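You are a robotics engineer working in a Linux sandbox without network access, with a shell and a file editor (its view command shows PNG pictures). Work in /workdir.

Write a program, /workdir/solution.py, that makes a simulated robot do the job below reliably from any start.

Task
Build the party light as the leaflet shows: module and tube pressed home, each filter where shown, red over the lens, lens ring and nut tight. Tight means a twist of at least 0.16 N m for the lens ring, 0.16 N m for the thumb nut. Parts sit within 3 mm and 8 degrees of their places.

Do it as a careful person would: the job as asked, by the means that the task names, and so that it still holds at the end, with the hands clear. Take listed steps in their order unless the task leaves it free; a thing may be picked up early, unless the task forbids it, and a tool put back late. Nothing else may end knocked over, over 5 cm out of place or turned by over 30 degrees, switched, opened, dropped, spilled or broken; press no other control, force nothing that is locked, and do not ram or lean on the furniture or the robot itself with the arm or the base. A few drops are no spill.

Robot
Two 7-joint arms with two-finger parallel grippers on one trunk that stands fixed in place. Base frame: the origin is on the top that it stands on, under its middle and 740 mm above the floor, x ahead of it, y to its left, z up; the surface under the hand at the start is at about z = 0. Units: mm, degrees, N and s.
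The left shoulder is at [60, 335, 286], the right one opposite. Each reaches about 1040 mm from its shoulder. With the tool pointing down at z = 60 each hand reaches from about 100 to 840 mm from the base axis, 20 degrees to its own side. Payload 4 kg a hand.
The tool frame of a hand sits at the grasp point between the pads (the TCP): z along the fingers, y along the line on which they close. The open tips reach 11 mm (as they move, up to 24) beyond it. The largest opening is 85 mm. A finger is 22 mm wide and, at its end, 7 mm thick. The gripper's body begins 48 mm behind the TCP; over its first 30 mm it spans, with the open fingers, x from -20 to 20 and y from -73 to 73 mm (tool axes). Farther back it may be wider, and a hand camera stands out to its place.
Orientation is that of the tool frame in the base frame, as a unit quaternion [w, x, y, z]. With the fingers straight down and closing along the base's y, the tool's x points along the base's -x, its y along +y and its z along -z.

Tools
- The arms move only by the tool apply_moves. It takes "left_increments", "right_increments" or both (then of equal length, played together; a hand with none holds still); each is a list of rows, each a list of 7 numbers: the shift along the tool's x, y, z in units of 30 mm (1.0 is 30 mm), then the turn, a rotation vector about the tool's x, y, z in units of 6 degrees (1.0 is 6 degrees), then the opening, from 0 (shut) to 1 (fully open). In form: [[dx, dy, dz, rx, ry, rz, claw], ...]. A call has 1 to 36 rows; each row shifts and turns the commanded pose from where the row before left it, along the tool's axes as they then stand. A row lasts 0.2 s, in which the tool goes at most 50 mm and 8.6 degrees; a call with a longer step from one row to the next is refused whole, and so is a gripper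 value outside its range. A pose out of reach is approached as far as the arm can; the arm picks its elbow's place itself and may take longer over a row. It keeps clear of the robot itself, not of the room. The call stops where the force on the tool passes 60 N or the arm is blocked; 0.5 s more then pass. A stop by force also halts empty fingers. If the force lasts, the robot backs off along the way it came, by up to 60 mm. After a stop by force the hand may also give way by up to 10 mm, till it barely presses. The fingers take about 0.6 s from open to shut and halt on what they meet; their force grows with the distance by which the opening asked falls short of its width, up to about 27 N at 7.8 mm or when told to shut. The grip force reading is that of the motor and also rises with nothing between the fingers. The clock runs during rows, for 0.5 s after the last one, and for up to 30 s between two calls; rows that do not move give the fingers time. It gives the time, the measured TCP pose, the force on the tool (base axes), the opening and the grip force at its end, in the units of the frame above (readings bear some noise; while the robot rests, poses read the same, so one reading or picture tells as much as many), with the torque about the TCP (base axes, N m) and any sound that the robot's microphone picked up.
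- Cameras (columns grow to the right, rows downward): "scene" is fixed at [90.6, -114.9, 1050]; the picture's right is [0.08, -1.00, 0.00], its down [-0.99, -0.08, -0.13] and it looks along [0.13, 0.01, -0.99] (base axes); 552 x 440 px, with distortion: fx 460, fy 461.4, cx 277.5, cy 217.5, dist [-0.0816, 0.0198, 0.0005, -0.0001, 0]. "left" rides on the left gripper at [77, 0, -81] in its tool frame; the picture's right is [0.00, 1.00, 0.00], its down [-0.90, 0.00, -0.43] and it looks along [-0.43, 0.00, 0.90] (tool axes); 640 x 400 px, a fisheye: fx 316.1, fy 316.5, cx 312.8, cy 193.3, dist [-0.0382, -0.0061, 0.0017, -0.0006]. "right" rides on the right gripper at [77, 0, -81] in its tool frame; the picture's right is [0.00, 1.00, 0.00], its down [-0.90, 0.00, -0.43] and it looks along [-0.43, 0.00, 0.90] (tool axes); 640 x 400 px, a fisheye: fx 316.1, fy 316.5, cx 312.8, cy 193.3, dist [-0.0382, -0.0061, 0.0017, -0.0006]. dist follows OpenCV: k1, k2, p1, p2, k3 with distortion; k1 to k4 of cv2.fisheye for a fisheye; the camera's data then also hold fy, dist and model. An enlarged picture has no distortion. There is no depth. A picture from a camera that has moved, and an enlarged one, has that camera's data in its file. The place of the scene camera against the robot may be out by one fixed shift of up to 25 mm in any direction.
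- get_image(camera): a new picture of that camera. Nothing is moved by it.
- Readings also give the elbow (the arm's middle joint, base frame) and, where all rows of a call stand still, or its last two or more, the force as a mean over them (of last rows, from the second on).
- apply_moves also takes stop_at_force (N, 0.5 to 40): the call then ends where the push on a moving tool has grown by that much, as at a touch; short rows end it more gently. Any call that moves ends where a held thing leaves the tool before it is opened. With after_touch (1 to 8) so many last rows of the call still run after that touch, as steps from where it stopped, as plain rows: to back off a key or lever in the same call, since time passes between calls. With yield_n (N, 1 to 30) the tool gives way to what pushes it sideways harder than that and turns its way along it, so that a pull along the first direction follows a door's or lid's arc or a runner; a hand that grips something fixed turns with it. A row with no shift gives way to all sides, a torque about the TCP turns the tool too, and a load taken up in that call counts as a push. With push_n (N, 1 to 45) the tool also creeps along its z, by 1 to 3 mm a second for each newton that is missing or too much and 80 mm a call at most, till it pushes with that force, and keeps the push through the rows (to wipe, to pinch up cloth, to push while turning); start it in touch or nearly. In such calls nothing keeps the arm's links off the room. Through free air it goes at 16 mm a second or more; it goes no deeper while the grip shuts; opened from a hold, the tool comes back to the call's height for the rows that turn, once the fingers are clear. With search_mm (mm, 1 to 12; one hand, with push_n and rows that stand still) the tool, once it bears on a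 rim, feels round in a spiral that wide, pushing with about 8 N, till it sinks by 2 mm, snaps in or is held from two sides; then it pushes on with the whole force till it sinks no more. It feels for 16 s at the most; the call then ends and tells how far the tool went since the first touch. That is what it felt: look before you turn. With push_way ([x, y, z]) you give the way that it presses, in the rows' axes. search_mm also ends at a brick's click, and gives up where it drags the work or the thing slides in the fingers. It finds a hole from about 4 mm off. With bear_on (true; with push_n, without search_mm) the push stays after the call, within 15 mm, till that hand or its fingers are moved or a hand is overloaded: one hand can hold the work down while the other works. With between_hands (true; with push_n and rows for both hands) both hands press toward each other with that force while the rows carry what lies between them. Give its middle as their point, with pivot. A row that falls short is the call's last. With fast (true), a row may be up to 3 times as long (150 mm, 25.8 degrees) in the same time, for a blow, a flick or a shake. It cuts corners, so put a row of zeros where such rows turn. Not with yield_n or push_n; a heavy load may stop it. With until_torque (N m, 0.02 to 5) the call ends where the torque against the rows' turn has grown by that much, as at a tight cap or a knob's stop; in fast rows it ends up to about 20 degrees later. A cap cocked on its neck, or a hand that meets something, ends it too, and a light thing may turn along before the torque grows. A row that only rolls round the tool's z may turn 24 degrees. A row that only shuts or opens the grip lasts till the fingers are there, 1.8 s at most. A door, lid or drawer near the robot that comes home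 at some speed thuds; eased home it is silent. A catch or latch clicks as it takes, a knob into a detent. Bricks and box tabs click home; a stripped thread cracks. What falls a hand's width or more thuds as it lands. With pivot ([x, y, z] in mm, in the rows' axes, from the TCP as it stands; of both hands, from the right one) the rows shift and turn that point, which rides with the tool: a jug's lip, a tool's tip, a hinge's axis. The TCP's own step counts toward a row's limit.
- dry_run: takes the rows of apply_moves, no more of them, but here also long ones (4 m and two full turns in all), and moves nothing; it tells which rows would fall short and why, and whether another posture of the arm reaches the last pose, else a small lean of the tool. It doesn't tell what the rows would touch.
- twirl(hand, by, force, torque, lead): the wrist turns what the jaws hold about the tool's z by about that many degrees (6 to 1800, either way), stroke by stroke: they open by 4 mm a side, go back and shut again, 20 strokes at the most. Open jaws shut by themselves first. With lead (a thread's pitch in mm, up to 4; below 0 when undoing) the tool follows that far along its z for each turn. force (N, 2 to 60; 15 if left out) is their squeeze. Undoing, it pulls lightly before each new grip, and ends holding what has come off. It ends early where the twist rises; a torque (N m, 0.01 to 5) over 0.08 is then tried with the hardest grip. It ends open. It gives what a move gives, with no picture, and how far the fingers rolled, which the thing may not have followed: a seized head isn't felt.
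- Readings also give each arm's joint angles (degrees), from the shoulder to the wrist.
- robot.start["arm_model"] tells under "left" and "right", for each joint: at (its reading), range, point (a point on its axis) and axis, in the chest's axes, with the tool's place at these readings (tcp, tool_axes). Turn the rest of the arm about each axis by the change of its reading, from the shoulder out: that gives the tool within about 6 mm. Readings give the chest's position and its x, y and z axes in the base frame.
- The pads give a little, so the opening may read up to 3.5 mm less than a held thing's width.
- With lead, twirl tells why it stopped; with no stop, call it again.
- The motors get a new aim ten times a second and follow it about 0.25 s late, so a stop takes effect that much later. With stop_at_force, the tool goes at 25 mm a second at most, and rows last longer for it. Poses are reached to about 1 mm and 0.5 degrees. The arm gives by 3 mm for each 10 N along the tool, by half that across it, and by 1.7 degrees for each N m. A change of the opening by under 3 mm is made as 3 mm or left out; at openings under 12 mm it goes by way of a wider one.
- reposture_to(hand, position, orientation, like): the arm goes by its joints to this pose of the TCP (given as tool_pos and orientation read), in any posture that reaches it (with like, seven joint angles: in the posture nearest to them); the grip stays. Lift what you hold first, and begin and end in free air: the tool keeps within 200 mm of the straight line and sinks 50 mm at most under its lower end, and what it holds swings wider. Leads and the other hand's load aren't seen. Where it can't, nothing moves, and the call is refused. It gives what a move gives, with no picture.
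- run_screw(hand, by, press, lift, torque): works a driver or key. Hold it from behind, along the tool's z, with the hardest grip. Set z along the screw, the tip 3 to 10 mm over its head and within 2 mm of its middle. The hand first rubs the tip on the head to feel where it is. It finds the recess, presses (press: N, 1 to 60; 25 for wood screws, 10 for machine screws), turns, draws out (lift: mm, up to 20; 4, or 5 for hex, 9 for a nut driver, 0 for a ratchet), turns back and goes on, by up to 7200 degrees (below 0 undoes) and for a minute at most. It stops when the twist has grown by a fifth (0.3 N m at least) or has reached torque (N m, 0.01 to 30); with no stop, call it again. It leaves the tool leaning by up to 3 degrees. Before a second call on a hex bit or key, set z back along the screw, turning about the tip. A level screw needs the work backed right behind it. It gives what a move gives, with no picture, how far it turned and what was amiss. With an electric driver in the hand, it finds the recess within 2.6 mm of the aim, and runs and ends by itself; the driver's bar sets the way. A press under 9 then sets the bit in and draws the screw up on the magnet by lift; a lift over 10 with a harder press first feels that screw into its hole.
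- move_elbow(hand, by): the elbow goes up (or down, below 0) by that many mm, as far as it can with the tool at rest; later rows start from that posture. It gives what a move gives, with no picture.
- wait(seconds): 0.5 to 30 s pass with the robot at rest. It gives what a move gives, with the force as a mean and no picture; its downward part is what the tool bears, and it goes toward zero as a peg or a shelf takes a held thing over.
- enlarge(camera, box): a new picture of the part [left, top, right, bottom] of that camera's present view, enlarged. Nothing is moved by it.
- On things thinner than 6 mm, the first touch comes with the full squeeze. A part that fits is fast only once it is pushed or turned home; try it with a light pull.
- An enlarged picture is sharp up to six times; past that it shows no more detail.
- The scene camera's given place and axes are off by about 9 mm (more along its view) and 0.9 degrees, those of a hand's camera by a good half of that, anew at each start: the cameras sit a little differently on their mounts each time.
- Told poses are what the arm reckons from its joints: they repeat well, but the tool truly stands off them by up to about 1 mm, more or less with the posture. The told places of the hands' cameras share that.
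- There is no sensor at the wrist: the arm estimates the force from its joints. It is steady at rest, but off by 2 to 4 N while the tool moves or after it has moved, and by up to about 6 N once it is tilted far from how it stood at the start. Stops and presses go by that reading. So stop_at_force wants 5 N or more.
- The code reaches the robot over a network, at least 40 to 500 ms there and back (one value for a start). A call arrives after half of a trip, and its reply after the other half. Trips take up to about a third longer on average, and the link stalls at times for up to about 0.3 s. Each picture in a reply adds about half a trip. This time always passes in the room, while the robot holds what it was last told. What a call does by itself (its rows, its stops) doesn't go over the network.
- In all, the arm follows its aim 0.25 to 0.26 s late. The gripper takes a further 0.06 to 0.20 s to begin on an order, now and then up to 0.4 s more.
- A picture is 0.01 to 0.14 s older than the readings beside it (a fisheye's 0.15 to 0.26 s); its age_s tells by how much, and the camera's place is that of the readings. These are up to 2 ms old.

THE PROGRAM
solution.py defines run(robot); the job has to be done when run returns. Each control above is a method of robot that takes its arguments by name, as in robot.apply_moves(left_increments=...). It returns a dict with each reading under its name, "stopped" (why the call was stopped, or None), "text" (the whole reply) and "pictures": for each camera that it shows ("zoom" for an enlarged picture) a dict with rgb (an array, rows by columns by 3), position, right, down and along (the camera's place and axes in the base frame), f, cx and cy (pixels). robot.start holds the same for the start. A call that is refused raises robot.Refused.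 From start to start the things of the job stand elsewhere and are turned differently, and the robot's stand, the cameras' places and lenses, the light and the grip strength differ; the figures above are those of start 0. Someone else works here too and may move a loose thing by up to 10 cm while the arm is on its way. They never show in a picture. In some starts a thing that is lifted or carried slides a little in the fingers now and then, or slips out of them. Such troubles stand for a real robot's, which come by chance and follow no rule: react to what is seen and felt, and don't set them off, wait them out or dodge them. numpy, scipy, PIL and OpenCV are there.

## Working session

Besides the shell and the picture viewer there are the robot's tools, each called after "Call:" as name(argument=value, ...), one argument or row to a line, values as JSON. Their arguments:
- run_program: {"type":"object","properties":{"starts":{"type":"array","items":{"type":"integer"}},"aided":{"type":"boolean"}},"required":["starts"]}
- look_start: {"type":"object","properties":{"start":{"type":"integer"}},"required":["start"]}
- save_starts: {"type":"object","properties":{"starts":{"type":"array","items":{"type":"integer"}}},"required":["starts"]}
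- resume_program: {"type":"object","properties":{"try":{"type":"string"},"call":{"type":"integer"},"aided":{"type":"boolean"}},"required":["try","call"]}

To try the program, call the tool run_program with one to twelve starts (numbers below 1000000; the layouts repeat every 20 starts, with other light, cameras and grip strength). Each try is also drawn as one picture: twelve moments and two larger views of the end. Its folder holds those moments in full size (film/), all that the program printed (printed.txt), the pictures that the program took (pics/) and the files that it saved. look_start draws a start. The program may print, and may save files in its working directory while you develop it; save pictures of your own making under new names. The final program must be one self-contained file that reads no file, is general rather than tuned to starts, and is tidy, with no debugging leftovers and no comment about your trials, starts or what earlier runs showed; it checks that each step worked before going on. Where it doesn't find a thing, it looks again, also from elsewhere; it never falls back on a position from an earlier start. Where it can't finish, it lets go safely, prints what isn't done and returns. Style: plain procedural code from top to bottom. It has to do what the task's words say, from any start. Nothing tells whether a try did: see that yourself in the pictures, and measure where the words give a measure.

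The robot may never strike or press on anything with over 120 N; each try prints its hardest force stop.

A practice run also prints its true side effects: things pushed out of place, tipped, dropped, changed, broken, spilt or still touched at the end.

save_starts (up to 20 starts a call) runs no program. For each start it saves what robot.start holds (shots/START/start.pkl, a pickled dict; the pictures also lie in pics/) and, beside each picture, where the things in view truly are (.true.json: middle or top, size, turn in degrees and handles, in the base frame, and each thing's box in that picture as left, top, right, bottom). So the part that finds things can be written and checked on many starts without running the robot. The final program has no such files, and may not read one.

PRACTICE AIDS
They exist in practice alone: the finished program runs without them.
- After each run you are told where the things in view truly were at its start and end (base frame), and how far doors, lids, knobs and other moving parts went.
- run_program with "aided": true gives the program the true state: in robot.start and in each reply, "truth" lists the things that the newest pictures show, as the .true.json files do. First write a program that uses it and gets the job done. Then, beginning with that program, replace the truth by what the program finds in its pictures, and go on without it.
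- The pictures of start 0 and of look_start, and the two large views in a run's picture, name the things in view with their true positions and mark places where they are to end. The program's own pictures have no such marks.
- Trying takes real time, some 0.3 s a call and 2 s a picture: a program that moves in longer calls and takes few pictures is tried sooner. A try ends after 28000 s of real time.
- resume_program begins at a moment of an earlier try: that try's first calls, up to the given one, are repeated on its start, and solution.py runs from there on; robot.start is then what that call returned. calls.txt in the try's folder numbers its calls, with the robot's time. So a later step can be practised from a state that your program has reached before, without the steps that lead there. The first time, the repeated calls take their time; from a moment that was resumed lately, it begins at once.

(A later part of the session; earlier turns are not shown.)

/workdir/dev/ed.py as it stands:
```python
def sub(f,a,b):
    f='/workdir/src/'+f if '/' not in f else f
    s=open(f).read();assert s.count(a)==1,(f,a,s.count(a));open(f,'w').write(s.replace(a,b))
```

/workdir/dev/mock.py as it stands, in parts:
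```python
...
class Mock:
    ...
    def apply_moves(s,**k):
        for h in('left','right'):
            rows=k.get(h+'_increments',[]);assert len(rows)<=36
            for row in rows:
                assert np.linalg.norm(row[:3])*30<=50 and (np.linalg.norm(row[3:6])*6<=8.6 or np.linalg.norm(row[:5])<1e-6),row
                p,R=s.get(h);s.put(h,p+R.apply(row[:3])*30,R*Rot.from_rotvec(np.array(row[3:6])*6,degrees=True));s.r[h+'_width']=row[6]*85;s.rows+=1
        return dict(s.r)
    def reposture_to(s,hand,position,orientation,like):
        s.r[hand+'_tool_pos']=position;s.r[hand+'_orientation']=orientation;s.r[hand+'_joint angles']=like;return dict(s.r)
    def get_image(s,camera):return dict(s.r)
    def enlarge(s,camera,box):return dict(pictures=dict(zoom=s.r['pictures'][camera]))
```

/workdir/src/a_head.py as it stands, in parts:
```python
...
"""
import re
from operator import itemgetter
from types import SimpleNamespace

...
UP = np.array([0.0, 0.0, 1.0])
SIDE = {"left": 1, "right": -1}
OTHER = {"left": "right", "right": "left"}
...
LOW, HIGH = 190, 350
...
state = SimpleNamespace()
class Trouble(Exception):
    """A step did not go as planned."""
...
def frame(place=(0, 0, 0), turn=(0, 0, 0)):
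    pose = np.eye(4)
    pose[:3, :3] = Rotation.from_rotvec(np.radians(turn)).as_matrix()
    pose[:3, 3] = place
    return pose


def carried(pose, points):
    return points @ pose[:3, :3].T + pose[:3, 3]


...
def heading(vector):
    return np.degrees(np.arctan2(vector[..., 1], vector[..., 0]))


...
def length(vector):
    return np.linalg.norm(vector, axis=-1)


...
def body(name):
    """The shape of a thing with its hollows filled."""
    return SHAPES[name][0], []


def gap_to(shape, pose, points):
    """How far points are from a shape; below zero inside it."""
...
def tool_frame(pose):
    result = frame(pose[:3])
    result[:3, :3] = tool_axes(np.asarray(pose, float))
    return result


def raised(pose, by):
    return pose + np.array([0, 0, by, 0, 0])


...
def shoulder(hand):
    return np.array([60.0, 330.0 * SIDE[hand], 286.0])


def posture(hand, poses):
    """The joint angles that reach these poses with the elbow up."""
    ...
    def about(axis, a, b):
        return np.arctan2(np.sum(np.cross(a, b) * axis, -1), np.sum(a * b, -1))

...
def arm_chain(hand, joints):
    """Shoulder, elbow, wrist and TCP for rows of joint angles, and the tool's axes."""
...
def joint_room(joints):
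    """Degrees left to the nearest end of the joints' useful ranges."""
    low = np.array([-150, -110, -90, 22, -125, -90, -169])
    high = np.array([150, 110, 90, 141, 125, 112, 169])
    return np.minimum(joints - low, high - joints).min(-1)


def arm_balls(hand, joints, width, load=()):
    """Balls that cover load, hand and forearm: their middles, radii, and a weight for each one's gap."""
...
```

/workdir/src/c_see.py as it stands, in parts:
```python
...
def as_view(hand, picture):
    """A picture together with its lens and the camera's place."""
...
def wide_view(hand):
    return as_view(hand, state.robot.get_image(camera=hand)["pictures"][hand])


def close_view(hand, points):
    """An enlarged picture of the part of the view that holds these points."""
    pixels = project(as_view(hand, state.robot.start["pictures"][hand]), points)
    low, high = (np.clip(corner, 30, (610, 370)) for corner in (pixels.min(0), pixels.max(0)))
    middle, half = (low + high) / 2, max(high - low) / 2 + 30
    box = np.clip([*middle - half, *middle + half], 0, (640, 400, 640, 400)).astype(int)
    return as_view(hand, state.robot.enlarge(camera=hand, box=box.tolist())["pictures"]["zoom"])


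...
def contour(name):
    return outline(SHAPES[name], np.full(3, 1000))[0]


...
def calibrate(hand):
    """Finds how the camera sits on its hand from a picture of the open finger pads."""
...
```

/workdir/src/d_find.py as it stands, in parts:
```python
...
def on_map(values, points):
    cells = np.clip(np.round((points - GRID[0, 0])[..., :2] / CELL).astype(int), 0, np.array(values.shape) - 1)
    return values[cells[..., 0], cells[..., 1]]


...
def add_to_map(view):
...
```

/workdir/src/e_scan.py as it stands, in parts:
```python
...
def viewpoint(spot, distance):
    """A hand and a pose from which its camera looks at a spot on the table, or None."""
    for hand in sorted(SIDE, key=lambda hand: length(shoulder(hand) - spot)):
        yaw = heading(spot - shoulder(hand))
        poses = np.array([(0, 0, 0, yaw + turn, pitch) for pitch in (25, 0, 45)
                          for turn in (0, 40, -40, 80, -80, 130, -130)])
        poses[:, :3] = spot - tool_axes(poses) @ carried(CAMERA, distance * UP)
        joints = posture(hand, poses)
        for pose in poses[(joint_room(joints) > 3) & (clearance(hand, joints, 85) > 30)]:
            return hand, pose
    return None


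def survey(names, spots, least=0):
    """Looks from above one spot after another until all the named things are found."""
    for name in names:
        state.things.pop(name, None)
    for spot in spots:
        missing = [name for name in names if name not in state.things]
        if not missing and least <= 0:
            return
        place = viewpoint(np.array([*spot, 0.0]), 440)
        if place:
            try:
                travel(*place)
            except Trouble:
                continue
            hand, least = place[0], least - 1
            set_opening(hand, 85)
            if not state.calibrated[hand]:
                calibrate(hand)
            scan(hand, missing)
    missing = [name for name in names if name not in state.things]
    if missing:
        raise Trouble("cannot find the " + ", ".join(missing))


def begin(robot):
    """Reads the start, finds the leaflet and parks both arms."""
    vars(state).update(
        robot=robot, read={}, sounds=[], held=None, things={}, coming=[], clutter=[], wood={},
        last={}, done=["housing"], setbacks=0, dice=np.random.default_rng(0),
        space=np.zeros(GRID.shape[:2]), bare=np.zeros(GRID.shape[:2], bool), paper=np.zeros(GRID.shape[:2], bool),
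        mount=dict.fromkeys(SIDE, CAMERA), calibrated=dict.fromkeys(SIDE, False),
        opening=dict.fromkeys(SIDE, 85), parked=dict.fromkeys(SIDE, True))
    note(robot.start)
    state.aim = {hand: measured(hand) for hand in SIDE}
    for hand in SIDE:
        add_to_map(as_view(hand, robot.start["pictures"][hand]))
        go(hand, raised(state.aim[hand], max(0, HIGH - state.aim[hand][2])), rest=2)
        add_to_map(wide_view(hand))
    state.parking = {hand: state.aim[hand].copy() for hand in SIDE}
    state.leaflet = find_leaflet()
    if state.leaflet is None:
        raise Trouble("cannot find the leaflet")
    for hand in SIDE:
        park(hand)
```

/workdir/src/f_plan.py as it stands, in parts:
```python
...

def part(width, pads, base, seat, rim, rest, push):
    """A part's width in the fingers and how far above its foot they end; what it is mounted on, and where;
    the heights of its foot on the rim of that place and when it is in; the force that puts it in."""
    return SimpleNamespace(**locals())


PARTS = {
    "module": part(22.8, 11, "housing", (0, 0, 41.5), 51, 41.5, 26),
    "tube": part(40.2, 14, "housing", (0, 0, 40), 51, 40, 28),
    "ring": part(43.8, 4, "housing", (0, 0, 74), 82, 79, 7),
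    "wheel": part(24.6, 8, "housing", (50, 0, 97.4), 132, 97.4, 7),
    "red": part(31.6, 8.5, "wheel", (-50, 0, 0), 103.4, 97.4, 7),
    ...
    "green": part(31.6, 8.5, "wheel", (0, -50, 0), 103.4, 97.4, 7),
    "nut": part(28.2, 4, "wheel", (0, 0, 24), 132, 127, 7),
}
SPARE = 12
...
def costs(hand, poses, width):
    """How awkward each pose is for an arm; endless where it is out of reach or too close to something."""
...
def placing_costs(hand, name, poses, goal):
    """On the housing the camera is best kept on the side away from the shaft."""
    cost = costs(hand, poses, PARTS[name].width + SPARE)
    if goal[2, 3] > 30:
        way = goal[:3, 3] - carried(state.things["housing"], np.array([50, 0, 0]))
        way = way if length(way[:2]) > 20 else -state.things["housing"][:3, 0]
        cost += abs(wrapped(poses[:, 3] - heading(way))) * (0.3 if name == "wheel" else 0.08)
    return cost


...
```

```bash
cd /workdir; mkdir -p old; cp -r src old/src_029; cat > src/b_move.py <<'EOF'


# ---------------------------------------------------------------- room and routes

def obstacles():
    stand = [(0, 0, 52, 0, 90), (-10, 0, 86, 28, 80, 103), (-88, 0, 102, 30, 0, 450)]
    stand += [(*shoulder(hand)[:2], 55, 0, 345) for hand in SIDE]
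    easel, wall = [(70, 0, 70, 222, 0, 315)], [(705, 0, 500, 2000, -100, 2000)]
    things = [(body(name), pose) for name, pose in [*state.things.items(), *state.coming]]
    return [((stand, []), np.eye(4)), ((easel, []), state.leaflet @ frame(turn=(0, 30, 0))),
            ((wall, []), state.leaflet)] + things


def room_at(points):
    gaps = [gap_to(shape, pose, points) for shape, pose in obstacles()]
    gaps += [np.maximum(on_map(spread, points), points[..., 2] - top) for spread, top in state.clutter]
    return np.min(gaps, axis=0)


def holds(hand):
    return state.held is not None and state.held.hand == hand


def clearance(hand, joints, width, load=()):
    """The least gap, for each posture, between the arm with its load and all that is known to be about."""
    middles, radii, weights = arm_balls(hand, joints, width, load)
    chain = arm_chain(OTHER[hand], posture(OTHER[hand], state.parking[OTHER[hand]])[None])[0][0]
    spine = np.concatenate([np.linspace(a, b, 6) for a, b in zip(chain, chain[1:])])
    other_arm = (length(middles[:, :, None] - spine) - np.repeat([65, 65, 95], 6)).min(-1)
    table = middles[..., 2] + 5 * (weights - 1)
    return ((np.min([table, room_at(middles), other_arm], axis=0) - radii) * weights).min(-1)


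def lifts(hand, pose):
    """The postures straight above a pose from which the arm may swing."""
    poses = np.array([raised(pose, z - pose[2]) for z in np.arange(max(pose[2], LOW), max(pose[2], 440) + 1, 50)])
    joints = posture(hand, poses)
    return [tuple(row) for row in joints[:max(1, np.cumprod(joint_room(joints) > -2).sum())]]


def route(hand, goal):
    """The shortest clear chain of postures from above the hand to above a goal, or None."""
    width = state.opening[hand] or state.read[hand + "_width"]
    load = carried(state.held.pose, contour(state.held.name)[::8]) if holds(hand) else ()

    @cache
    def is_clear(a, b):
        gaps = clearance(hand, np.linspace(a, b, 40), width, load)
        return gaps.min() > np.clip(gaps[[0, -1]].min() - 3, 0, 20)

    firsts, lasts = lifts(hand, state.aim[hand]), lifts(hand, goal)
    detours = [[]]
    for lean, bend in ((-2, 100), (18, 72)):
        early, late = ((joints[0], lean, 0, bend, 0, 180 - lean - bend, joints[6]) for joints in (firsts[0], lasts[0]))
        detours += [[early], [late], [early, late]]
    chains = [(6 * (i + j) + 25 * len(detour), [first, *detour, last]) for detour in detours
              for i, first in enumerate(firsts) for j, last in enumerate(lasts)]
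    for _, chain in sorted(chains):
        if all(is_clear(a, b) for a, b in zip(chain, chain[1:])):
            return np.array(chain)
    return None


# ---------------------------------------------------------------- moving

def note(reply):
    """Keeps a reply's readings. A push fit is fast from its snap until it pops."""
    state.read.update({key: value for key, value in reply.items() if key != "pictures"})
    for sound in re.findall("snap|pop", " ".join(re.findall("heard.*", reply["text"]))):
        state.fast = sound == "snap"
    return reply


def measured_frame(hand):
    w, x, y, z = state.read[hand + "_orientation"]
    pose = frame(state.read[hand + "_tool_pos"])
    pose[:3, :3] = Rotation.from_quat([x, y, z, w]).as_matrix()
    return pose


def as_pose(tool):
    return np.r_[tool[:3, 3], heading(tool[:3, 1]) + 90, np.degrees(np.arctan2(tool[2, 0], -tool[2, 2]))]


def measured(hand):
    return as_pose(measured_frame(hand))


def set_aim(hand, tool):
    state.command[hand], state.aim[hand] = tool, as_pose(tool)


def play(hand, rows, **options):
    """Sends rows of steps and openings. Tells whether a touch that was asked for ended them."""
    for first in range(0, len(rows), 36):
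        part = np.round(np.array(rows[first:first + 36]) / (30, 30, 30, 6, 6, 6, 85), 7).tolist()
        reply = note(state.robot.apply_moves(**{hand + "_increments": part}, **options))
        if "as much as was asked" in (reply["stopped"] or ""):
            set_aim(hand, tool_frame(raised(state.aim[hand], measured(hand)[2] - state.aim[hand][2])))
            return True
        if reply["stopped"] or "out of reach" in reply["text"]:
            set_aim(hand, measured_frame(hand))
            raise Trouble(f"the {hand} arm stopped: {reply['stopped'] or 'out of reach'}")
    return False


def follow(hand, goals, rest=0, step=45, turn=8, **options):
    """Goes straight from one tool frame to the next, by at most so many mm and degrees a row."""
    rows = []
    for goal in goals:
        change = np.linalg.inv(state.command[hand]) @ goal
        shift, spin = change[:3, 3], Rotation.from_matrix(change[:3, :3]).as_rotvec(degrees=True)
        count = int(np.ceil(max(length(shift) / step, length(spin) / turn, 1)))
        rows += [[*shift @ frame(turn=spin * k / count)[:3, :3] / count, *spin / count, state.opening[hand]]
                 for k in range(count)]
        set_aim(hand, goal)
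    return play(hand, rows + [[0] * 6 + [state.opening[hand]]] * rest, **options)


def go(hand, goal, **options):
    return follow(hand, [tool_frame(goal)], **options)


def roll(hand, by):
    """Turns an upright hand about its own axis."""
    follow(hand, [state.command[hand] @ frame(turn=-by * share * UP) for share in (0.5, 1)], turn=22)


def set_opening(hand, *widths):
    state.opening[hand] = widths[-1]
    play(hand, [[0] * 6 + [width] for width in widths])


def frames_of(hand, joints):
    places, axes = arm_chain(hand, joints)
    return [frame(place, Rotation.from_matrix(turn).as_rotvec(degrees=True)) for place, turn in zip(places[:, 3], axes)]


def swing(hand, start, end):
    """Goes from one posture to another by the joints or, if the robot declines, along the same way by rows."""
    legs = np.linspace(start, end, int(max(abs(end - start)[[0, 4, 5]]) // 80) + 2)
    for before, joints in zip(legs, legs[1:]):
        way = frames_of(hand, np.linspace(before, joints, 9)[1:])
        x, y, z, w = Rotation.from_matrix(way[-1][:3, :3]).as_quat().tolist()
        try:
            reply = note(state.robot.reposture_to(hand=hand, position=way[-1][:3, 3].tolist(),
                                                  orientation=[w, x, y, z], like=joints.tolist()))
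        except state.robot.Refused:
            follow(hand, way)
            continue
        set_aim(hand, measured_frame(hand) if reply["stopped"] else way[-1])
        if reply["stopped"]:
            raise Trouble(f"the {hand} arm stopped: {reply['stopped']}")


def travel(hand, goal, rest=2):
    """Straight up, over, and straight down, with the other arm parked."""
    if not state.parked[OTHER[hand]]:
        park(OTHER[hand])
    chain = route(hand, goal)
    if chain is None:
        raise Trouble(f"no clear way for the {hand} arm")
    state.parked[hand] = False
    rise = frames_of(hand, chain[:1])[0][2, 3] - state.aim[hand][2]
    if rise > 1:
        go(hand, raised(state.aim[hand], rise))
    for joints in chain[1:]:
        swing(hand, np.array(state.read[hand + "_joint angles"]), joints)
    go(hand, goal, rest=rest)


def park(hand):
    """Takes an arm out of the way, to its own side."""
    for angle in sorted(range(-60, 141, 10), key=lambda angle: abs(angle - 88)):
        yaw = SIDE[hand] * angle
        place = np.r_[carried(frame(shoulder(hand), (0, 0, yaw)), np.array([300, 0, 0]))[:2], HIGH, yaw, 0]
        if clearance(hand, posture(hand, place[None]), 85)[0] > 40 and route(hand, place) is not None:
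            travel(hand, place, rest=0)
            state.parking[hand], state.parked[hand] = place, True
            return
    raise Trouble(f"no place to park the {hand} arm")
EOF
python3 - <<'EOF'
exec(open('/workdir/dev/ed.py').read())
sub('a_head.py','import re\nfrom operator','import re\nfrom functools import cache\nfrom operator')
sub('c_see.py','''    return as_view(hand, state.robot.get_image(camera=hand)["pictures"][hand])''','''    return as_view(hand, note(state.robot.get_image(camera=hand))["pictures"][hand])''')
sub('c_see.py','''as_view(hand, state.robot.start["pictures"][hand]), points)''','''as_view(hand, state.lens[hand]), points)''')
sub('c_see.py','''as_view(hand, state.robot.enlarge(camera=hand, box=box.tolist())["pictures"]["zoom"])''','''as_view(hand, note(state.robot.enlarge(camera=hand, box=box.tolist()))["pictures"]["zoom"])''')
sub('e_scan.py','''        robot=robot, read={}, sounds=[], held=None, things={}, coming=[], clutter=[], wood={},
''','''        robot=robot, lens=robot.start["pictures"], read={}, command={}, aim={}, fast=False, held=None,
        things={}, coming=[], clutter=[], wood={},
''')
sub('e_scan.py','''    state.aim = {hand: measured(hand) for hand in SIDE}
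    for hand in SIDE:
        add_to_map(as_view(hand, robot.start["pictures"][hand]))
        go(hand, raised(state.aim[hand], max(0, HIGH - state.aim[hand][2])), rest=2)
''','''    for hand in SIDE:
        set_aim(hand, measured_frame(hand))
        add_to_map(as_view(hand, state.lens[hand]))
        go(hand, raised(state.aim[hand], max(0, HIGH - state.aim[hand][2])), rest=2)
''')
sub('e_scan.py','''    for hand in sorted(SIDE, key=lambda hand: length(shoulder(hand) - spot)):''','''    for hand in sorted(SIDE, key=lambda hand: (holds(hand), length(shoulder(hand) - spot))):''')
sub('e_scan.py','''            set_opening(hand, 85)
            if not state.calibrated[hand]:
                calibrate(hand)
''','''            if not holds(hand):
                set_opening(hand, 85)
                if not state.calibrated[hand]:
                    calibrate(hand)
''')
sub('f_plan.py','''    """On the housing the camera is best kept on the side away from the shaft."""
    cost = costs(hand, poses, PARTS[name].width + SPARE)
    if goal[2, 3] > 30:
''','''    """On the housing the camera is best kept above the fingers and on the side away from the shaft."""
    cost = costs(hand, poses, PARTS[name].width + SPARE)
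    if goal[2, 3] > 30:
        cost += np.maximum(-poses[:, 4], 0)
''')
sub('f_plan.py','''def part(width, pads, base, seat, rim, rest, push):
    """A part's width in the fingers and how far above its foot they end; what it is mounted on, and where;
    the heights of its foot on the rim of that place and when it is in; the force that puts it in."""''','''def part(width, pads, base, seat, rim, rest):
    """A part's width in the fingers and how far above its foot they end; what it is mounted on, and where;
    the heights of its foot on the rim of that place and when it has been set in."""''')
sub('f_plan.py','''(0, 0, 41.5), 51, 41.5, 26),''','''(0, 0, 41.5), 51, 42.5),''')
sub('f_plan.py','''(0, 0, 40), 51, 40, 28),''','''(0, 0, 40), 51, 41),''')
sub('f_plan.py','''82, 79, 7),''','''82, 78.2),''')
import re
s=open('/workdir/src/f_plan.py').read()
s=s.replace('97.4, 7),','97.4),').replace('132, 127, 7),','132, 127),')
open('/workdir/src/f_plan.py','w').write(s)
EOF
grep -n 'part(' src/f_plan.py
```

```text
5:def part(width, pads, base, seat, rim, rest):
12:    "module": part(22.8, 11, "housing", (0, 0, 41.5), 51, 42.5),
13:    "tube": part(40.2, 14, "housing", (0, 0, 40), 51, 41),
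14:    "ring": part(43.8, 4, "housing", (0, 0, 74), 82, 78.2),
15:    "wheel": part(24.6, 8, "housing", (50, 0, 97.4), 132, 97.4),
16:    "red": part(31.6, 8.5, "wheel", (-50, 0, 0), 103.4, 97.4),
17:    "yellow": part(31.6, 8.5, "wheel", (0, 50, 0), 103.4, 97.4),
18:    "blue": part(31.6, 8.5, "wheel", (50, 0, 0), 103.4, 97.4),
19:    "green": part(31.6, 8.5, "wheel", (0, -50, 0), 103.4, 97.4),
20:    "nut": part(28.2, 4, "wheel", (0, 0, 24), 132, 127),
```

```bash
cd /workdir; ls; ls src dev; wc -l src/*; cat src/a_head.py src/b_move.py
```

```text
__pycache__
dev
old
pics
runs
shots
solution.py
src
start0
dev:
blob.py
bundle.py
cstat.py
e1.py
e2.py
e3.py
e4.py
e5.py
ed.py
grid.py
leaf.py
lib0.py
log.py
m1.py
m2.py
m3.py
meas.py
mk.sh
mock.py
mont.py
mounts.pkl
ortho.py
pk.py
poses.pkl
show.py
t1.py
t10.py
t2.py
t3.py
t4.py
t5.py
t6.py
t7.py
t8.py
t9.py
vz.py
x0.py
x1.py
xb.py

src:
a_head.py
b_move.py
c_see.py
d_find.py
e_scan.py
f_plan.py
g_act.py
  202 src/a_head.py
  181 src/b_move.py
  182 src/c_see.py
   84 src/d_find.py
  149 src/e_scan.py
  158 src/f_plan.py
  279 src/g_act.py
 1235 total
"""Builds the party light: module, tube, lens ring, wheel, four filters, thumb nut.

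The hand cameras find each part by its colours and then fit its edges. A part is
measured on the table, again in the fingers and again when it has been let go.
Lengths are in mm and angles in degrees. A tool pose is (x, y, z, yaw, pitch):
yaw is the heading of the camera's side, and pitch leans the fingers that way.
The pose of a thing is a 4 x 4 matrix with its origin at the foot of its axis.
"""
import re
from functools import cache
from operator import itemgetter
from types import SimpleNamespace

import cv2
import numpy as np
from scipy.ndimage import distance_transform_edt
from scipy.spatial.transform import Rotation

UP = np.array([0.0, 0.0, 1.0])
SIDE = {"left": 1, "right": -1}
OTHER = {"left": "right", "right": "left"}
UPPER_ARM, FOREARM, WRIST = 420.8, 314.4, 309.5
LOW, HIGH = 190, 350

# A shape is (solids, hollows). Each of them is a drum (x, y, radius, foot, top)
# or a box (x, y, half length, half width, foot, top).
SPOKES = [(50, 0), (0, 50), (-50, 0), (0, -50)]
FILTER = ([(0, 0, 13, 0, 6), (0, 0, 15.6, 6, 17)], [(0, 0, 11.7, 14.8, 17)])
SHAPES = {
    "housing": (
        [(38, 0, 79.2, 59.4, 0, 40), (0, 0, 16.45, 40, 50.7), (50, 0, 12.75, 40, 46.4),
         (50, 0, 6.95, 46.4, 97.4), (50, 0, 4, 4, 97.4, 111.7), (50, 0, 2.9, 111.7, 132)]
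        + [(38 + x, y, 2.4, 40, 40) for x in (71, -71) for y in (51, -51)],
        [(0, 0, 7.2, 41, 50.7)],
    ),
    "module": ([(0, 0, 7, 0, 9), (0, 0, 11.4, 9, 27)], []),
    "tube": ([(0, 0, 20, 0, 34.1), (0, 0, 17.7, 34.1, 42)], [(0, 0, 15.5, 0, 42)]),
    "ring": ([(0, 0, 21.75, 0, 16)], [(0, 0, 15, 14, 16)]),
    "wheel": (
        [(0, 0, 71.7, 0, 6), (0, 0, 12.25, 6, 24)],
        [(x, y, 13.6, 0, 6) for x, y in SPOKES] + [(0, 0, 4.4, 4.4, 0, 24)],
    ),
    "red": FILTER, "yellow": FILTER, "blue": FILTER, "green": FILTER,
    "nut": ([(0, 0, 14.05, 0, 16)], [(0, 0, 3.5, 0, 16)]),
}

state = SimpleNamespace()


class Trouble(Exception):
    """A step did not go as planned."""


# ---------------------------------------------------------------- geometry

def frame(place=(0, 0, 0), turn=(0, 0, 0)):
    pose = np.eye(4)
    pose[:3, :3] = Rotation.from_rotvec(np.radians(turn)).as_matrix()
    pose[:3, 3] = place
    return pose


def carried(pose, points):
    return points @ pose[:3, :3].T + pose[:3, 3]


def local(pose, points):
    return (points - pose[:3, 3]) @ pose[:3, :3]


def heading(vector):
    return np.degrees(np.arctan2(vector[..., 1], vector[..., 0]))


def wrapped(angle):
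    return (angle + 180) % 360 - 180


def length(vector):
    return np.linalg.norm(vector, axis=-1)


def circle(radius, count):
    angle = np.linspace(0, 2 * np.pi, count, endpoint=False)
    return radius * np.c_[np.cos(angle), np.sin(angle), 0 * angle]


def gap_to_solid(solid, points):
    x, y, z = points[..., 0] - solid[0], points[..., 1] - solid[1], points[..., 2]
    if len(solid) == 5:
        sideways = np.hypot(x, y) - solid[2]
    else:
        sideways = np.maximum(abs(x) - solid[2], abs(y) - solid[3])
    return np.maximum(sideways, np.maximum(solid[-2] - z, z - solid[-1]))


def body(name):
    """The shape of a thing with its hollows filled."""
    return SHAPES[name][0], []


def gap_to(shape, pose, points):
    """How far points are from a shape; below zero inside it."""
    points = local(pose, points)
    gap = np.min([gap_to_solid(solid, points) for solid in shape[0]], axis=0)
    for *outline, foot, top in shape[1]:
        gap = np.maximum(gap, -gap_to_solid((*outline, foot - 0.3, top + 0.3), points))
    return gap


# ---------------------------------------------------------------- the arms

def tool_axes(poses):
    yaw, pitch = np.radians(poses[..., 3]), np.radians(poses[..., 4])
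    c, s, cp, sp = np.cos(yaw), np.sin(yaw), np.cos(pitch), np.sin(pitch)
    rows = [[c * cp, s, c * sp], [s * cp, -c, s * sp], [sp, 0 * c, -cp]]
    return np.stack([np.stack(row, -1) for row in rows], -2)


def tool_frame(pose):
    result = frame(pose[:3])
    result[:3, :3] = tool_axes(np.asarray(pose, float))
    return result


def raised(pose, by):
    return pose + np.array([0, 0, by, 0, 0])


def tips(width):
    """How far the finger tips reach beyond the TCP at this opening."""
    return -32.6 + np.sqrt(57.15 ** 2 - (width / 2 - 4.9) ** 2)


def shoulder(hand):
    return np.array([60.0, 330.0 * SIDE[hand], 286.0])


def posture(hand, poses):
    """The joint angles that reach these poses with the elbow up."""
    axes = tool_axes(poses)
    along = axes[..., 2]
    reach = poses[..., :3] - WRIST * along - shoulder(hand)
    span, swing = length(reach), np.radians(heading(reach))

    def corner(a, b, opposite):
        return np.arccos(np.clip((a * a + b * b - opposite ** 2) / (2 * a * b), -1, 1))

    def about(axis, a, b):
        return np.arctan2(np.sum(np.cross(a, b) * axis, -1), np.sum(a * b, -1))

    bend = np.pi - corner(UPPER_ARM, FOREARM, span)
    lean = np.arccos(reach[..., 2] / span) - corner(UPPER_ARM, span, FOREARM)
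    outward = np.stack([np.cos(swing), np.sin(swing), 0 * swing], -1)
    fore = outward * np.sin(lean + bend)[..., None] + UP * np.cos(lean + bend)[..., None]
    hinge = np.cross(fore, along)
    side = SIDE[hand]
    joints = [-side * swing, lean, 0 * lean, bend, side * about(fore, np.cross(UP, outward), hinge),
              np.arccos(np.clip(np.sum(fore * along, -1), -1, 1)),
              side * about(along, hinge, -axes[..., 1])]
    return np.degrees(np.stack(joints, -1))


def arm_chain(hand, joints):
    """Shoulder, elbow, wrist and TCP for rows of joint angles, and the tool's axes."""
    rolls = joints[:, ::2] * SIDE[hand] * [-1, 1, 1, 1] + [0, 0, 0, 180]
    turn, places = Rotation.identity(), [shoulder(hand) + 0 * joints[:, :3]]
    for i, link in enumerate((UPPER_ARM, FOREARM, WRIST)):
        turn = turn * Rotation.from_euler("ZY", np.c_[rolls[:, i], joints[:, 2 * i + 1]], degrees=True)
        places.append(places[-1] + turn.apply(link * UP))
    return np.stack(places, 1), (turn * Rotation.from_rotvec(rolls[:, 3:] * UP, degrees=True)).as_matrix()


def joint_room(joints):
    """Degrees left to the nearest end of the joints' useful ranges."""
    low = np.array([-150, -110, -90, 22, -125, -90, -169])
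    high = np.array([150, 110, 90, 141, 125, 112, 169])
    return np.minimum(joints - low, high - joints).min(-1)


def arm_balls(hand, joints, width, load=()):
    """Balls that cover load, hand and forearm: their middles, radii, and a weight for each one's gap."""
    half, end = width / 2, tips(width)
    pairs = [(7.5, half + 3.6, end - 3.6, 3.6, 3), (5.5, half + 6, end - 14, 6, 3),
             (5, half + 7, end - 28, 7, 2), (8, half + 9, end - 44, 9, 2), (4, half + 24, end - 52, 10, 1),
             (0, 18, -68, 22, 1), (0, 52, -70, 22, 1)]
    balls = [(i * x, j * y, z, r, w) for x, y, z, r, w in pairs for i in {1, -1 if x else 1} for j in (1, -1)]
    balls += [(x, j * y, z, r, 1) for x, y, z, r in [(81, 10, -98, 24), (57, 22, -150, 34)] for j in (1, -1)]
    balls += [(-40, 0, -102, 26, 1)] + [(0, 0, -z, 46, 1) for z in range(110, 311, 40)]
    balls = np.array(balls + [(*point, 0, 1) for point in load], float)
    places, axes = arm_chain(hand, joints)
    middles = places[:, 3:] + balls[:, :3] @ axes.transpose(0, 2, 1)
    forearm = places[:, 2:3] + np.linspace(0.2, 1, 5)[:, None] * (places[:, 1:2] - places[:, 2:3])
    return np.concatenate([middles, forearm], 1), np.r_[balls[:, 3], [55] * 5], np.r_[balls[:, 4], [1] * 5]


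def fingers(width):
    """The two fingers as a shape in the tool frame, a little larger than they are."""
    half, end = width / 2, tips(width)
    steps = [(4, 11.5, 4.3, end - 39, end + 0.5), (11, 12, 6, end - 45, end - 5),
             (17, 15, 17, end - 90, end - 30)]
    return [(0, j * (half + y), hx, hy, low, high) for y, hx, hy, low, high in steps for j in (1, -1)], []


# ---------------------------------------------------------------- room and routes

def obstacles():
    stand = [(0, 0, 52, 0, 90), (-10, 0, 86, 28, 80, 103), (-88, 0, 102, 30, 0, 450)]
    stand += [(*shoulder(hand)[:2], 55, 0, 345) for hand in SIDE]
    easel, wall = [(70, 0, 70, 222, 0, 315)], [(705, 0, 500, 2000, -100, 2000)]
    things = [(body(name), pose) for name, pose in [*state.things.items(), *state.coming]]
    return [((stand, []), np.eye(4)), ((easel, []), state.leaflet @ frame(turn=(0, 30, 0))),
            ((wall, []), state.leaflet)] + things


def room_at(points):
    gaps = [gap_to(shape, pose, points) for shape, pose in obstacles()]
    gaps += [np.maximum(on_map(spread, points), points[..., 2] - top) for spread, top in state.clutter]
    return np.min(gaps, axis=0)


def holds(hand):
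    return state.held is not None and state.held.hand == hand


def clearance(hand, joints, width, load=()):
    """The least gap, for each posture, between the arm with its load and all that is known to be about."""
    middles, radii, weights = arm_balls(hand, joints, width, load)
    chain = arm_chain(OTHER[hand], posture(OTHER[hand], state.parking[OTHER[hand]])[None])[0][0]
    spine = np.concatenate([np.linspace(a, b, 6) for a, b in zip(chain, chain[1:])])
    other_arm = (length(middles[:, :, None] - spine) - np.repeat([65, 65, 95], 6)).min(-1)
    table = middles[..., 2] + 5 * (weights - 1)
    return ((np.min([table, room_at(middles), other_arm], axis=0) - radii) * weights).min(-1)


def lifts(hand, pose):
    """The postures straight above a pose from which the arm may swing."""
    poses = np.array([raised(pose, z - pose[2]) for z in np.arange(max(pose[2], LOW), max(pose[2], 440) + 1, 50)])
    joints = posture(hand, poses)
    return [tuple(row) for row in joints[:max(1, np.cumprod(joint_room(joints) > -2).sum())]]


def route(hand, goal):
    """The shortest clear chain of postures from above the hand to above a goal, or None."""
    width = state.opening[hand] or state.read[hand + "_width"]
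    load = carried(state.held.pose, contour(state.held.name)[::8]) if holds(hand) else ()

    @cache
    def is_clear(a, b):
        gaps = clearance(hand, np.linspace(a, b, 40), width, load)
        return gaps.min() > np.clip(gaps[[0, -1]].min() - 3, 0, 20)

    firsts, lasts = lifts(hand, state.aim[hand]), lifts(hand, goal)
    detours = [[]]
    for lean, bend in ((-2, 100), (18, 72)):
        early, late = ((joints[0], lean, 0, bend, 0, 180 - lean - bend, joints[6]) for joints in (firsts[0], lasts[0]))
        detours += [[early], [late], [early, late]]
    chains = [(6 * (i + j) + 25 * len(detour), [first, *detour, last]) for detour in detours
              for i, first in enumerate(firsts) for j, last in enumerate(lasts)]
    for _, chain in sorted(chains):
        if all(is_clear(a, b) for a, b in zip(chain, chain[1:])):
            return np.array(chain)
    return None


# ---------------------------------------------------------------- moving

def note(reply):
    """Keeps a reply's readings. A push fit is fast from its snap until it pops."""
    state.read.update({key: value for key, value in reply.items() if key != "pictures"})
    for sound in re.findall("snap|pop", " ".join(re.findall("heard.*", reply["text"]))):
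        state.fast = sound == "snap"
    return reply


def measured_frame(hand):
    w, x, y, z = state.read[hand + "_orientation"]
    pose = frame(state.read[hand + "_tool_pos"])
    pose[:3, :3] = Rotation.from_quat([x, y, z, w]).as_matrix()
    return pose


def as_pose(tool):
    return np.r_[tool[:3, 3], heading(tool[:3, 1]) + 90, np.degrees(np.arctan2(tool[2, 0], -tool[2, 2]))]


def measured(hand):
    return as_pose(measured_frame(hand))


def set_aim(hand, tool):
    state.command[hand], state.aim[hand] = tool, as_pose(tool)


def play(hand, rows, **options):
    """Sends rows of steps and openings. Tells whether a touch that was asked for ended them."""
    for first in range(0, len(rows), 36):
        part = np.round(np.array(rows[first:first + 36]) / (30, 30, 30, 6, 6, 6, 85), 7).tolist()
        reply = note(state.robot.apply_moves(**{hand + "_increments": part}, **options))
        if "as much as was asked" in (reply["stopped"] or ""):
            set_aim(hand, tool_frame(raised(state.aim[hand], measured(hand)[2] - state.aim[hand][2])))
            return True
        if reply["stopped"] or "out of reach" in reply["text"]:
            set_aim(hand, measured_frame(hand))
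            raise Trouble(f"the {hand} arm stopped: {reply['stopped'] or 'out of reach'}")
    return False


def follow(hand, goals, rest=0, step=45, turn=8, **options):
    """Goes straight from one tool frame to the next, by at most so many mm and degrees a row."""
    rows = []
    for goal in goals:
        change = np.linalg.inv(state.command[hand]) @ goal
        shift, spin = change[:3, 3], Rotation.from_matrix(change[:3, :3]).as_rotvec(degrees=True)
        count = int(np.ceil(max(length(shift) / step, length(spin) / turn, 1)))
        rows += [[*shift @ frame(turn=spin * k / count)[:3, :3] / count, *spin / count, state.opening[hand]]
                 for k in range(count)]
        set_aim(hand, goal)
    return play(hand, rows + [[0] * 6 + [state.opening[hand]]] * rest, **options)


def go(hand, goal, **options):
    return follow(hand, [tool_frame(goal)], **options)


def roll(hand, by):
    """Turns an upright hand about its own axis."""
    follow(hand, [state.command[hand] @ frame(turn=-by * share * UP) for share in (0.5, 1)], turn=22)


def set_opening(hand, *widths):
    state.opening[hand] = widths[-1]
    play(hand, [[0] * 6 + [width] for width in widths])


def frames_of(hand, joints):
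    places, axes = arm_chain(hand, joints)
    return [frame(place, Rotation.from_matrix(turn).as_rotvec(degrees=True)) for place, turn in zip(places[:, 3], axes)]


def swing(hand, start, end):
    """Goes from one posture to another by the joints or, if the robot declines, along the same way by rows."""
    legs = np.linspace(start, end, int(max(abs(end - start)[[0, 4, 5]]) // 80) + 2)
    for before, joints in zip(legs, legs[1:]):
        way = frames_of(hand, np.linspace(before, joints, 9)[1:])
        x, y, z, w = Rotation.from_matrix(way[-1][:3, :3]).as_quat().tolist()
        try:
            reply = note(state.robot.reposture_to(hand=hand, position=way[-1][:3, 3].tolist(),
                                                  orientation=[w, x, y, z], like=joints.tolist()))
        except state.robot.Refused:
            follow(hand, way)
            continue
        set_aim(hand, measured_frame(hand) if reply["stopped"] else way[-1])
        if reply["stopped"]:
            raise Trouble(f"the {hand} arm stopped: {reply['stopped']}")


def travel(hand, goal, rest=2):
    """Straight up, over, and straight down, with the other arm parked."""
    if not state.parked[OTHER[hand]]:
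        park(OTHER[hand])
    chain = route(hand, goal)
    if chain is None:
        raise Trouble(f"no clear way for the {hand} arm")
    state.parked[hand] = False
    rise = frames_of(hand, chain[:1])[0][2, 3] - state.aim[hand][2]
    if rise > 1:
        go(hand, raised(state.aim[hand], rise))
    for joints in chain[1:]:
        swing(hand, np.array(state.read[hand + "_joint angles"]), joints)
    go(hand, goal, rest=rest)


def park(hand):
    """Takes an arm out of the way, to its own side."""
    for angle in sorted(range(-60, 141, 10), key=lambda angle: abs(angle - 88)):
        yaw = SIDE[hand] * angle
        place = np.r_[carried(frame(shoulder(hand), (0, 0, yaw)), np.array([300, 0, 0]))[:2], HIGH, yaw, 0]
        if clearance(hand, posture(hand, place[None]), 85)[0] > 40 and route(hand, place) is not None:
            travel(hand, place, rest=0)
            state.parking[hand], state.parked[hand] = place, True
            return
    raise Trouble(f"no place to park the {hand} arm")
```

```bash
cd /workdir; cat src/c_see.py
```

```text
# ---------------------------------------------------------------- pictures

CAMERA = frame((77, 0, -81), (0, -25.5, 0)) @ frame(turn=(0, 0, 90))


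def project(view, points):
    x, y, z = np.moveaxis(local(view.camera, points), -1, 0)
    if view.dist is None:
        scale = 1 / np.maximum(z, 1e-3)
    else:
        off_axis = np.hypot(x, y) + 1e-9
        angle = np.minimum(np.arctan2(off_axis, z), 1.4)
        scale = angle * np.polyval([*view.dist[::-1], 1], angle ** 2) / off_axis
    return np.stack([x * scale, y * scale], -1) * view.focus + view.middle


def as_view(hand, picture):
    """A picture together with its lens and the camera's place."""
    tool = measured_frame(hand)
    return SimpleNamespace(
        hand=hand, tool=tool, camera=tool @ state.mount[hand], width=state.read[hand + "_width"],
        image=picture["rgb"].astype(np.float32), dist=picture.get("dist"),
        focus=np.array([picture["f"], picture.get("fy", picture["f"])]),
        middle=np.array([picture["cx"], picture["cy"]]))


def wide_view(hand):
    return as_view(hand, note(state.robot.get_image(camera=hand))["pictures"][hand])


def close_view(hand, points):
    """An enlarged picture of the part of the view that holds these points."""
    pixels = project(as_view(hand, state.lens[hand]), points)
    low, high = (np.clip(corner, 30, (610, 370)) for corner in (pixels.min(0), pixels.max(0)))
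    middle, half = (low + high) / 2, max(high - low) / 2 + 30
    box = np.clip([*middle - half, *middle + half], 0, (640, 400, 640, 400)).astype(int)
    return as_view(hand, note(state.robot.enlarge(camera=hand, box=box.tolist()))["pictures"]["zoom"])


def in_picture(view, pixels, margin=0):
    return ((pixels >= margin) & (pixels <= np.array(view.image.shape[1::-1]) - 1 - margin)).all(-1)


def sample(image, pixels):
    pixels = pixels.astype(np.float32)
    return cv2.remap(image, pixels[..., 0], pixels[..., 1], cv2.INTER_LINEAR)


def pixels_per_mm(view, point):
    return view.focus[0] / length(point - view.camera[:3, 3])


# ---------------------------------------------------------------- fitting edges

QUALITY = itemgetter(1)


def outline(shape, eye):
    """Points on the edges and flanks of a shape as seen from the eye, and the way each edge runs."""
    points, ways, lines = [], [], []
    for x, y, *half, foot, top in shape[0] + shape[1]:
        middle = np.array([x, y, 0.0])
        if len(half) == 1:
            rim = circle(half[0], int(np.clip(4 * half[0], 12, 100)))
            points += [middle + rim + z * UP for z in {foot, top}]
            ways += [np.cross(UP, rim) / half[0]] * len({foot, top})
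            spread = np.arccos(min(1, half[0] / length((eye - middle)[:2])))
            angles = np.radians(heading(eye - middle)) + np.array([spread, -spread])
            corners = middle + half[0] * np.c_[np.cos(angles), np.sin(angles), [0, 0]]
        else:
            corners = middle + np.array([(1, 1, 0), (-1, 1, 0), (-1, -1, 0), (1, -1, 0)]) * [*half, 0]
            lines += [(corners[i - 1] + z * UP, corners[i] + z * UP) for i in range(4) for z in (foot, top)]
        if top > foot + 1:
            lines += [(corner + foot * UP, corner + top * UP) for corner in corners]
    for a, b in lines:
        count = int(np.clip(length(b - a) / 1.5, 2, 30))
        points.append(np.linspace(a, b, count + 2)[1:-1])
        ways.append(np.tile((b - a) / length(b - a), (count, 1)))
    return np.concatenate(points), np.concatenate(ways)


def contour(name):
    return outline(SHAPES[name], np.full(3, 1000))[0]


def visible_edges(view, shape, pose, blockers):
    eye = view.camera[:3, 3]
    points, ways = outline(shape, local(pose, eye))
    places = carried(pose, points)
    keep = (places[:, 2] > 0.8) & (gap_to(shape, pose, places) < 0.4) & in_picture(view, project(view, places), 6)
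    points, ways, places = points[keep], ways[keep], places[keep]
    rays = (eye - places) / length(eye - places)[:, None]
    steps = np.minimum(np.linspace(0.7, 13, 70) ** 2, length(eye - places)[:, None] - 30)
    along = places[:, None] + rays[:, None] * steps[..., None]
    keep = np.all([gap_to(*body, along).min(1) > -0.1 for body in [(shape, pose), *blockers]], axis=0)
    return points[keep], ways[keep]


def edge_normals(view, pose, points, ways):
    pixels = project(view, carried(pose, points))
    run = project(view, carried(pose, points + 0.1 * ways)) - pixels
    return pixels, run[:, ::-1] * (1, -1) / (length(run)[:, None] + 1e-9)


def best_shift(view, pixels, normals, scale, reach):
    """The shift in the picture, within reach mm, that lays the edges on the most contrast."""
    shrink = min(1, 1.6 / scale)
    image = cv2.GaussianBlur(cv2.resize(view.image, None, fx=shrink, fy=shrink, interpolation=cv2.INTER_AREA),
                             (0, 0), 0.8)
    slopes = np.stack(np.gradient(np.log(image + 20), axis=(1, 0)), -1)
    span = np.arange(-int(reach * scale * shrink), int(reach * scale * shrink) + 1)
    shifts = np.stack(np.meshgrid(span, span), -1).reshape(-1, 2)
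    every = len(pixels) // 200 + 1
    spots = np.round((pixels[::every] + 0.5) * shrink - 0.5).astype(int) + shifts[:, None]
    spots = np.clip(spots, 0, np.array(image.shape[1::-1]) - 1)
    contrast = length(np.einsum("spcd,pd->spc", slopes[spots[..., 1], spots[..., 0]], normals[::every]))
    return shifts[np.argmax((contrast / (contrast + 0.06)).mean(1))] / shrink


def edge_offsets(image, pixels, normals, reach):
    """For each point, how far along its normal the picture's edge lies, and how strong that is."""
    steps = np.arange(-int(reach) - 3, int(reach) + 4)
    profile = sample(image, pixels[:, None] + normals[:, None] * steps[:, None])
    slope = length(profile[:, 2:] - profile[:, :-2])
    before, here, after = slope[:, :-2], slope[:, 1:-1], slope[:, 2:]
    strength = here / (profile[:, 2:-2].mean(-1) + 20) * (here > before) * (here >= after)
    best = np.argmax(strength / (strength + 0.15) * np.exp(-(steps[2:-2] / (reach + 0.5)) ** 2), 1)
    before, here, after, strength = (a[np.arange(len(best)), best] for a in (before, here, after, strength))
    return steps[2:-2][best] + np.clip((after - before) / (4 * here - 2 * before - 2 * after + 1e-6), -1, 1), strength


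def fit(view, shape, pose, freedom, reach, blockers=(), axes=None):
    """Moves a shape until its edges lie on those of the picture.

    freedom holds the likely size of the three shifts and three turns, along the given axes;
    zero keeps one fixed. Gives the pose and the share of the visible edges that were found.
    """
    axes = np.eye(3) if axes is None else axes
    freedom = np.array(freedom, float)
    scale = pixels_per_mm(view, pose[:3, 3])
    image = cv2.GaussianBlur(view.image, (0, 0), 1.0)

    def moved(change):
        result = frame(turn=axes @ (change * freedom)[3:]) @ pose
        result[:3, 3] = pose[:3, 3] + axes @ (change * freedom)[:3]
        return result

    change = np.zeros(6)
    for turn, slack in enumerate([None, 2.5, 2, 1.5, 1, 1, 0.6, 0.6, 0.4, 0.4, 0.4]):
        if turn in (0, 1, 5):
            points, ways = visible_edges(view, shape, moved(change), blockers)
            if len(points) < 15:
                return pose, 0
        pixels, normals = edge_normals(view, moved(change), points, ways)
        if slack is None:
            offsets, weights = normals @ best_shift(view, pixels, normals, scale, reach), 1 / scale
        else:
            slack = max(slack * scale, 1.5)
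            offsets, strength = edge_offsets(image, pixels, normals, slack)
            weights = strength / (strength + 0.1) / (1 + (2 * offsets / slack) ** 2) / slack
        slopes = np.stack([np.sum((project(view, carried(moved(change + 1e-3 * unit), points)) - pixels)
                                  * normals, 1) * 1e3 * weights for unit in np.eye(6)], 1)
        change += np.linalg.solve(slopes.T @ slopes + np.eye(6), slopes.T @ (offsets * weights) - change)
    return moved(change), np.mean((abs(offsets) < slack) & (strength > 0.05))


def calibrate(hand):
    """Finds how the camera sits on its hand from a picture of the open finger pads."""
    end, freedom = tips(85) + 0.4, (4, 4, 4, 0.5, 0.5, 0.5)
    pads = [(0, j * y, 11, half, end - 37.4, end) for j in (1, -1) for y, half in ((43.41, 0.75), (46.71, 2.55))], []
    view = close_view(hand, carried(measured_frame(hand), outline(pads, UP)[0]))
    pose, quality = max((fit(view, pads, frame(depth * view.camera[:3, 2]) @ view.tool, freedom, 15)
                         for depth in range(-20, 21, 2)), key=QUALITY)
    for step in (3, 1.5, 1.5):
        shifts = [sign * step * way for sign in (1, -1) for way in (view.tool[:3, 2], view.camera[:3, 2])]
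        pose, quality = max([(pose, quality)] + [fit(view, pads, frame(shift) @ pose, freedom, 0) for shift in shifts],
                            key=QUALITY)
    if quality > 0.7:
        state.mount[hand] = np.linalg.inv(pose) @ view.camera
    state.calibrated[hand] = quality > 0.7
```

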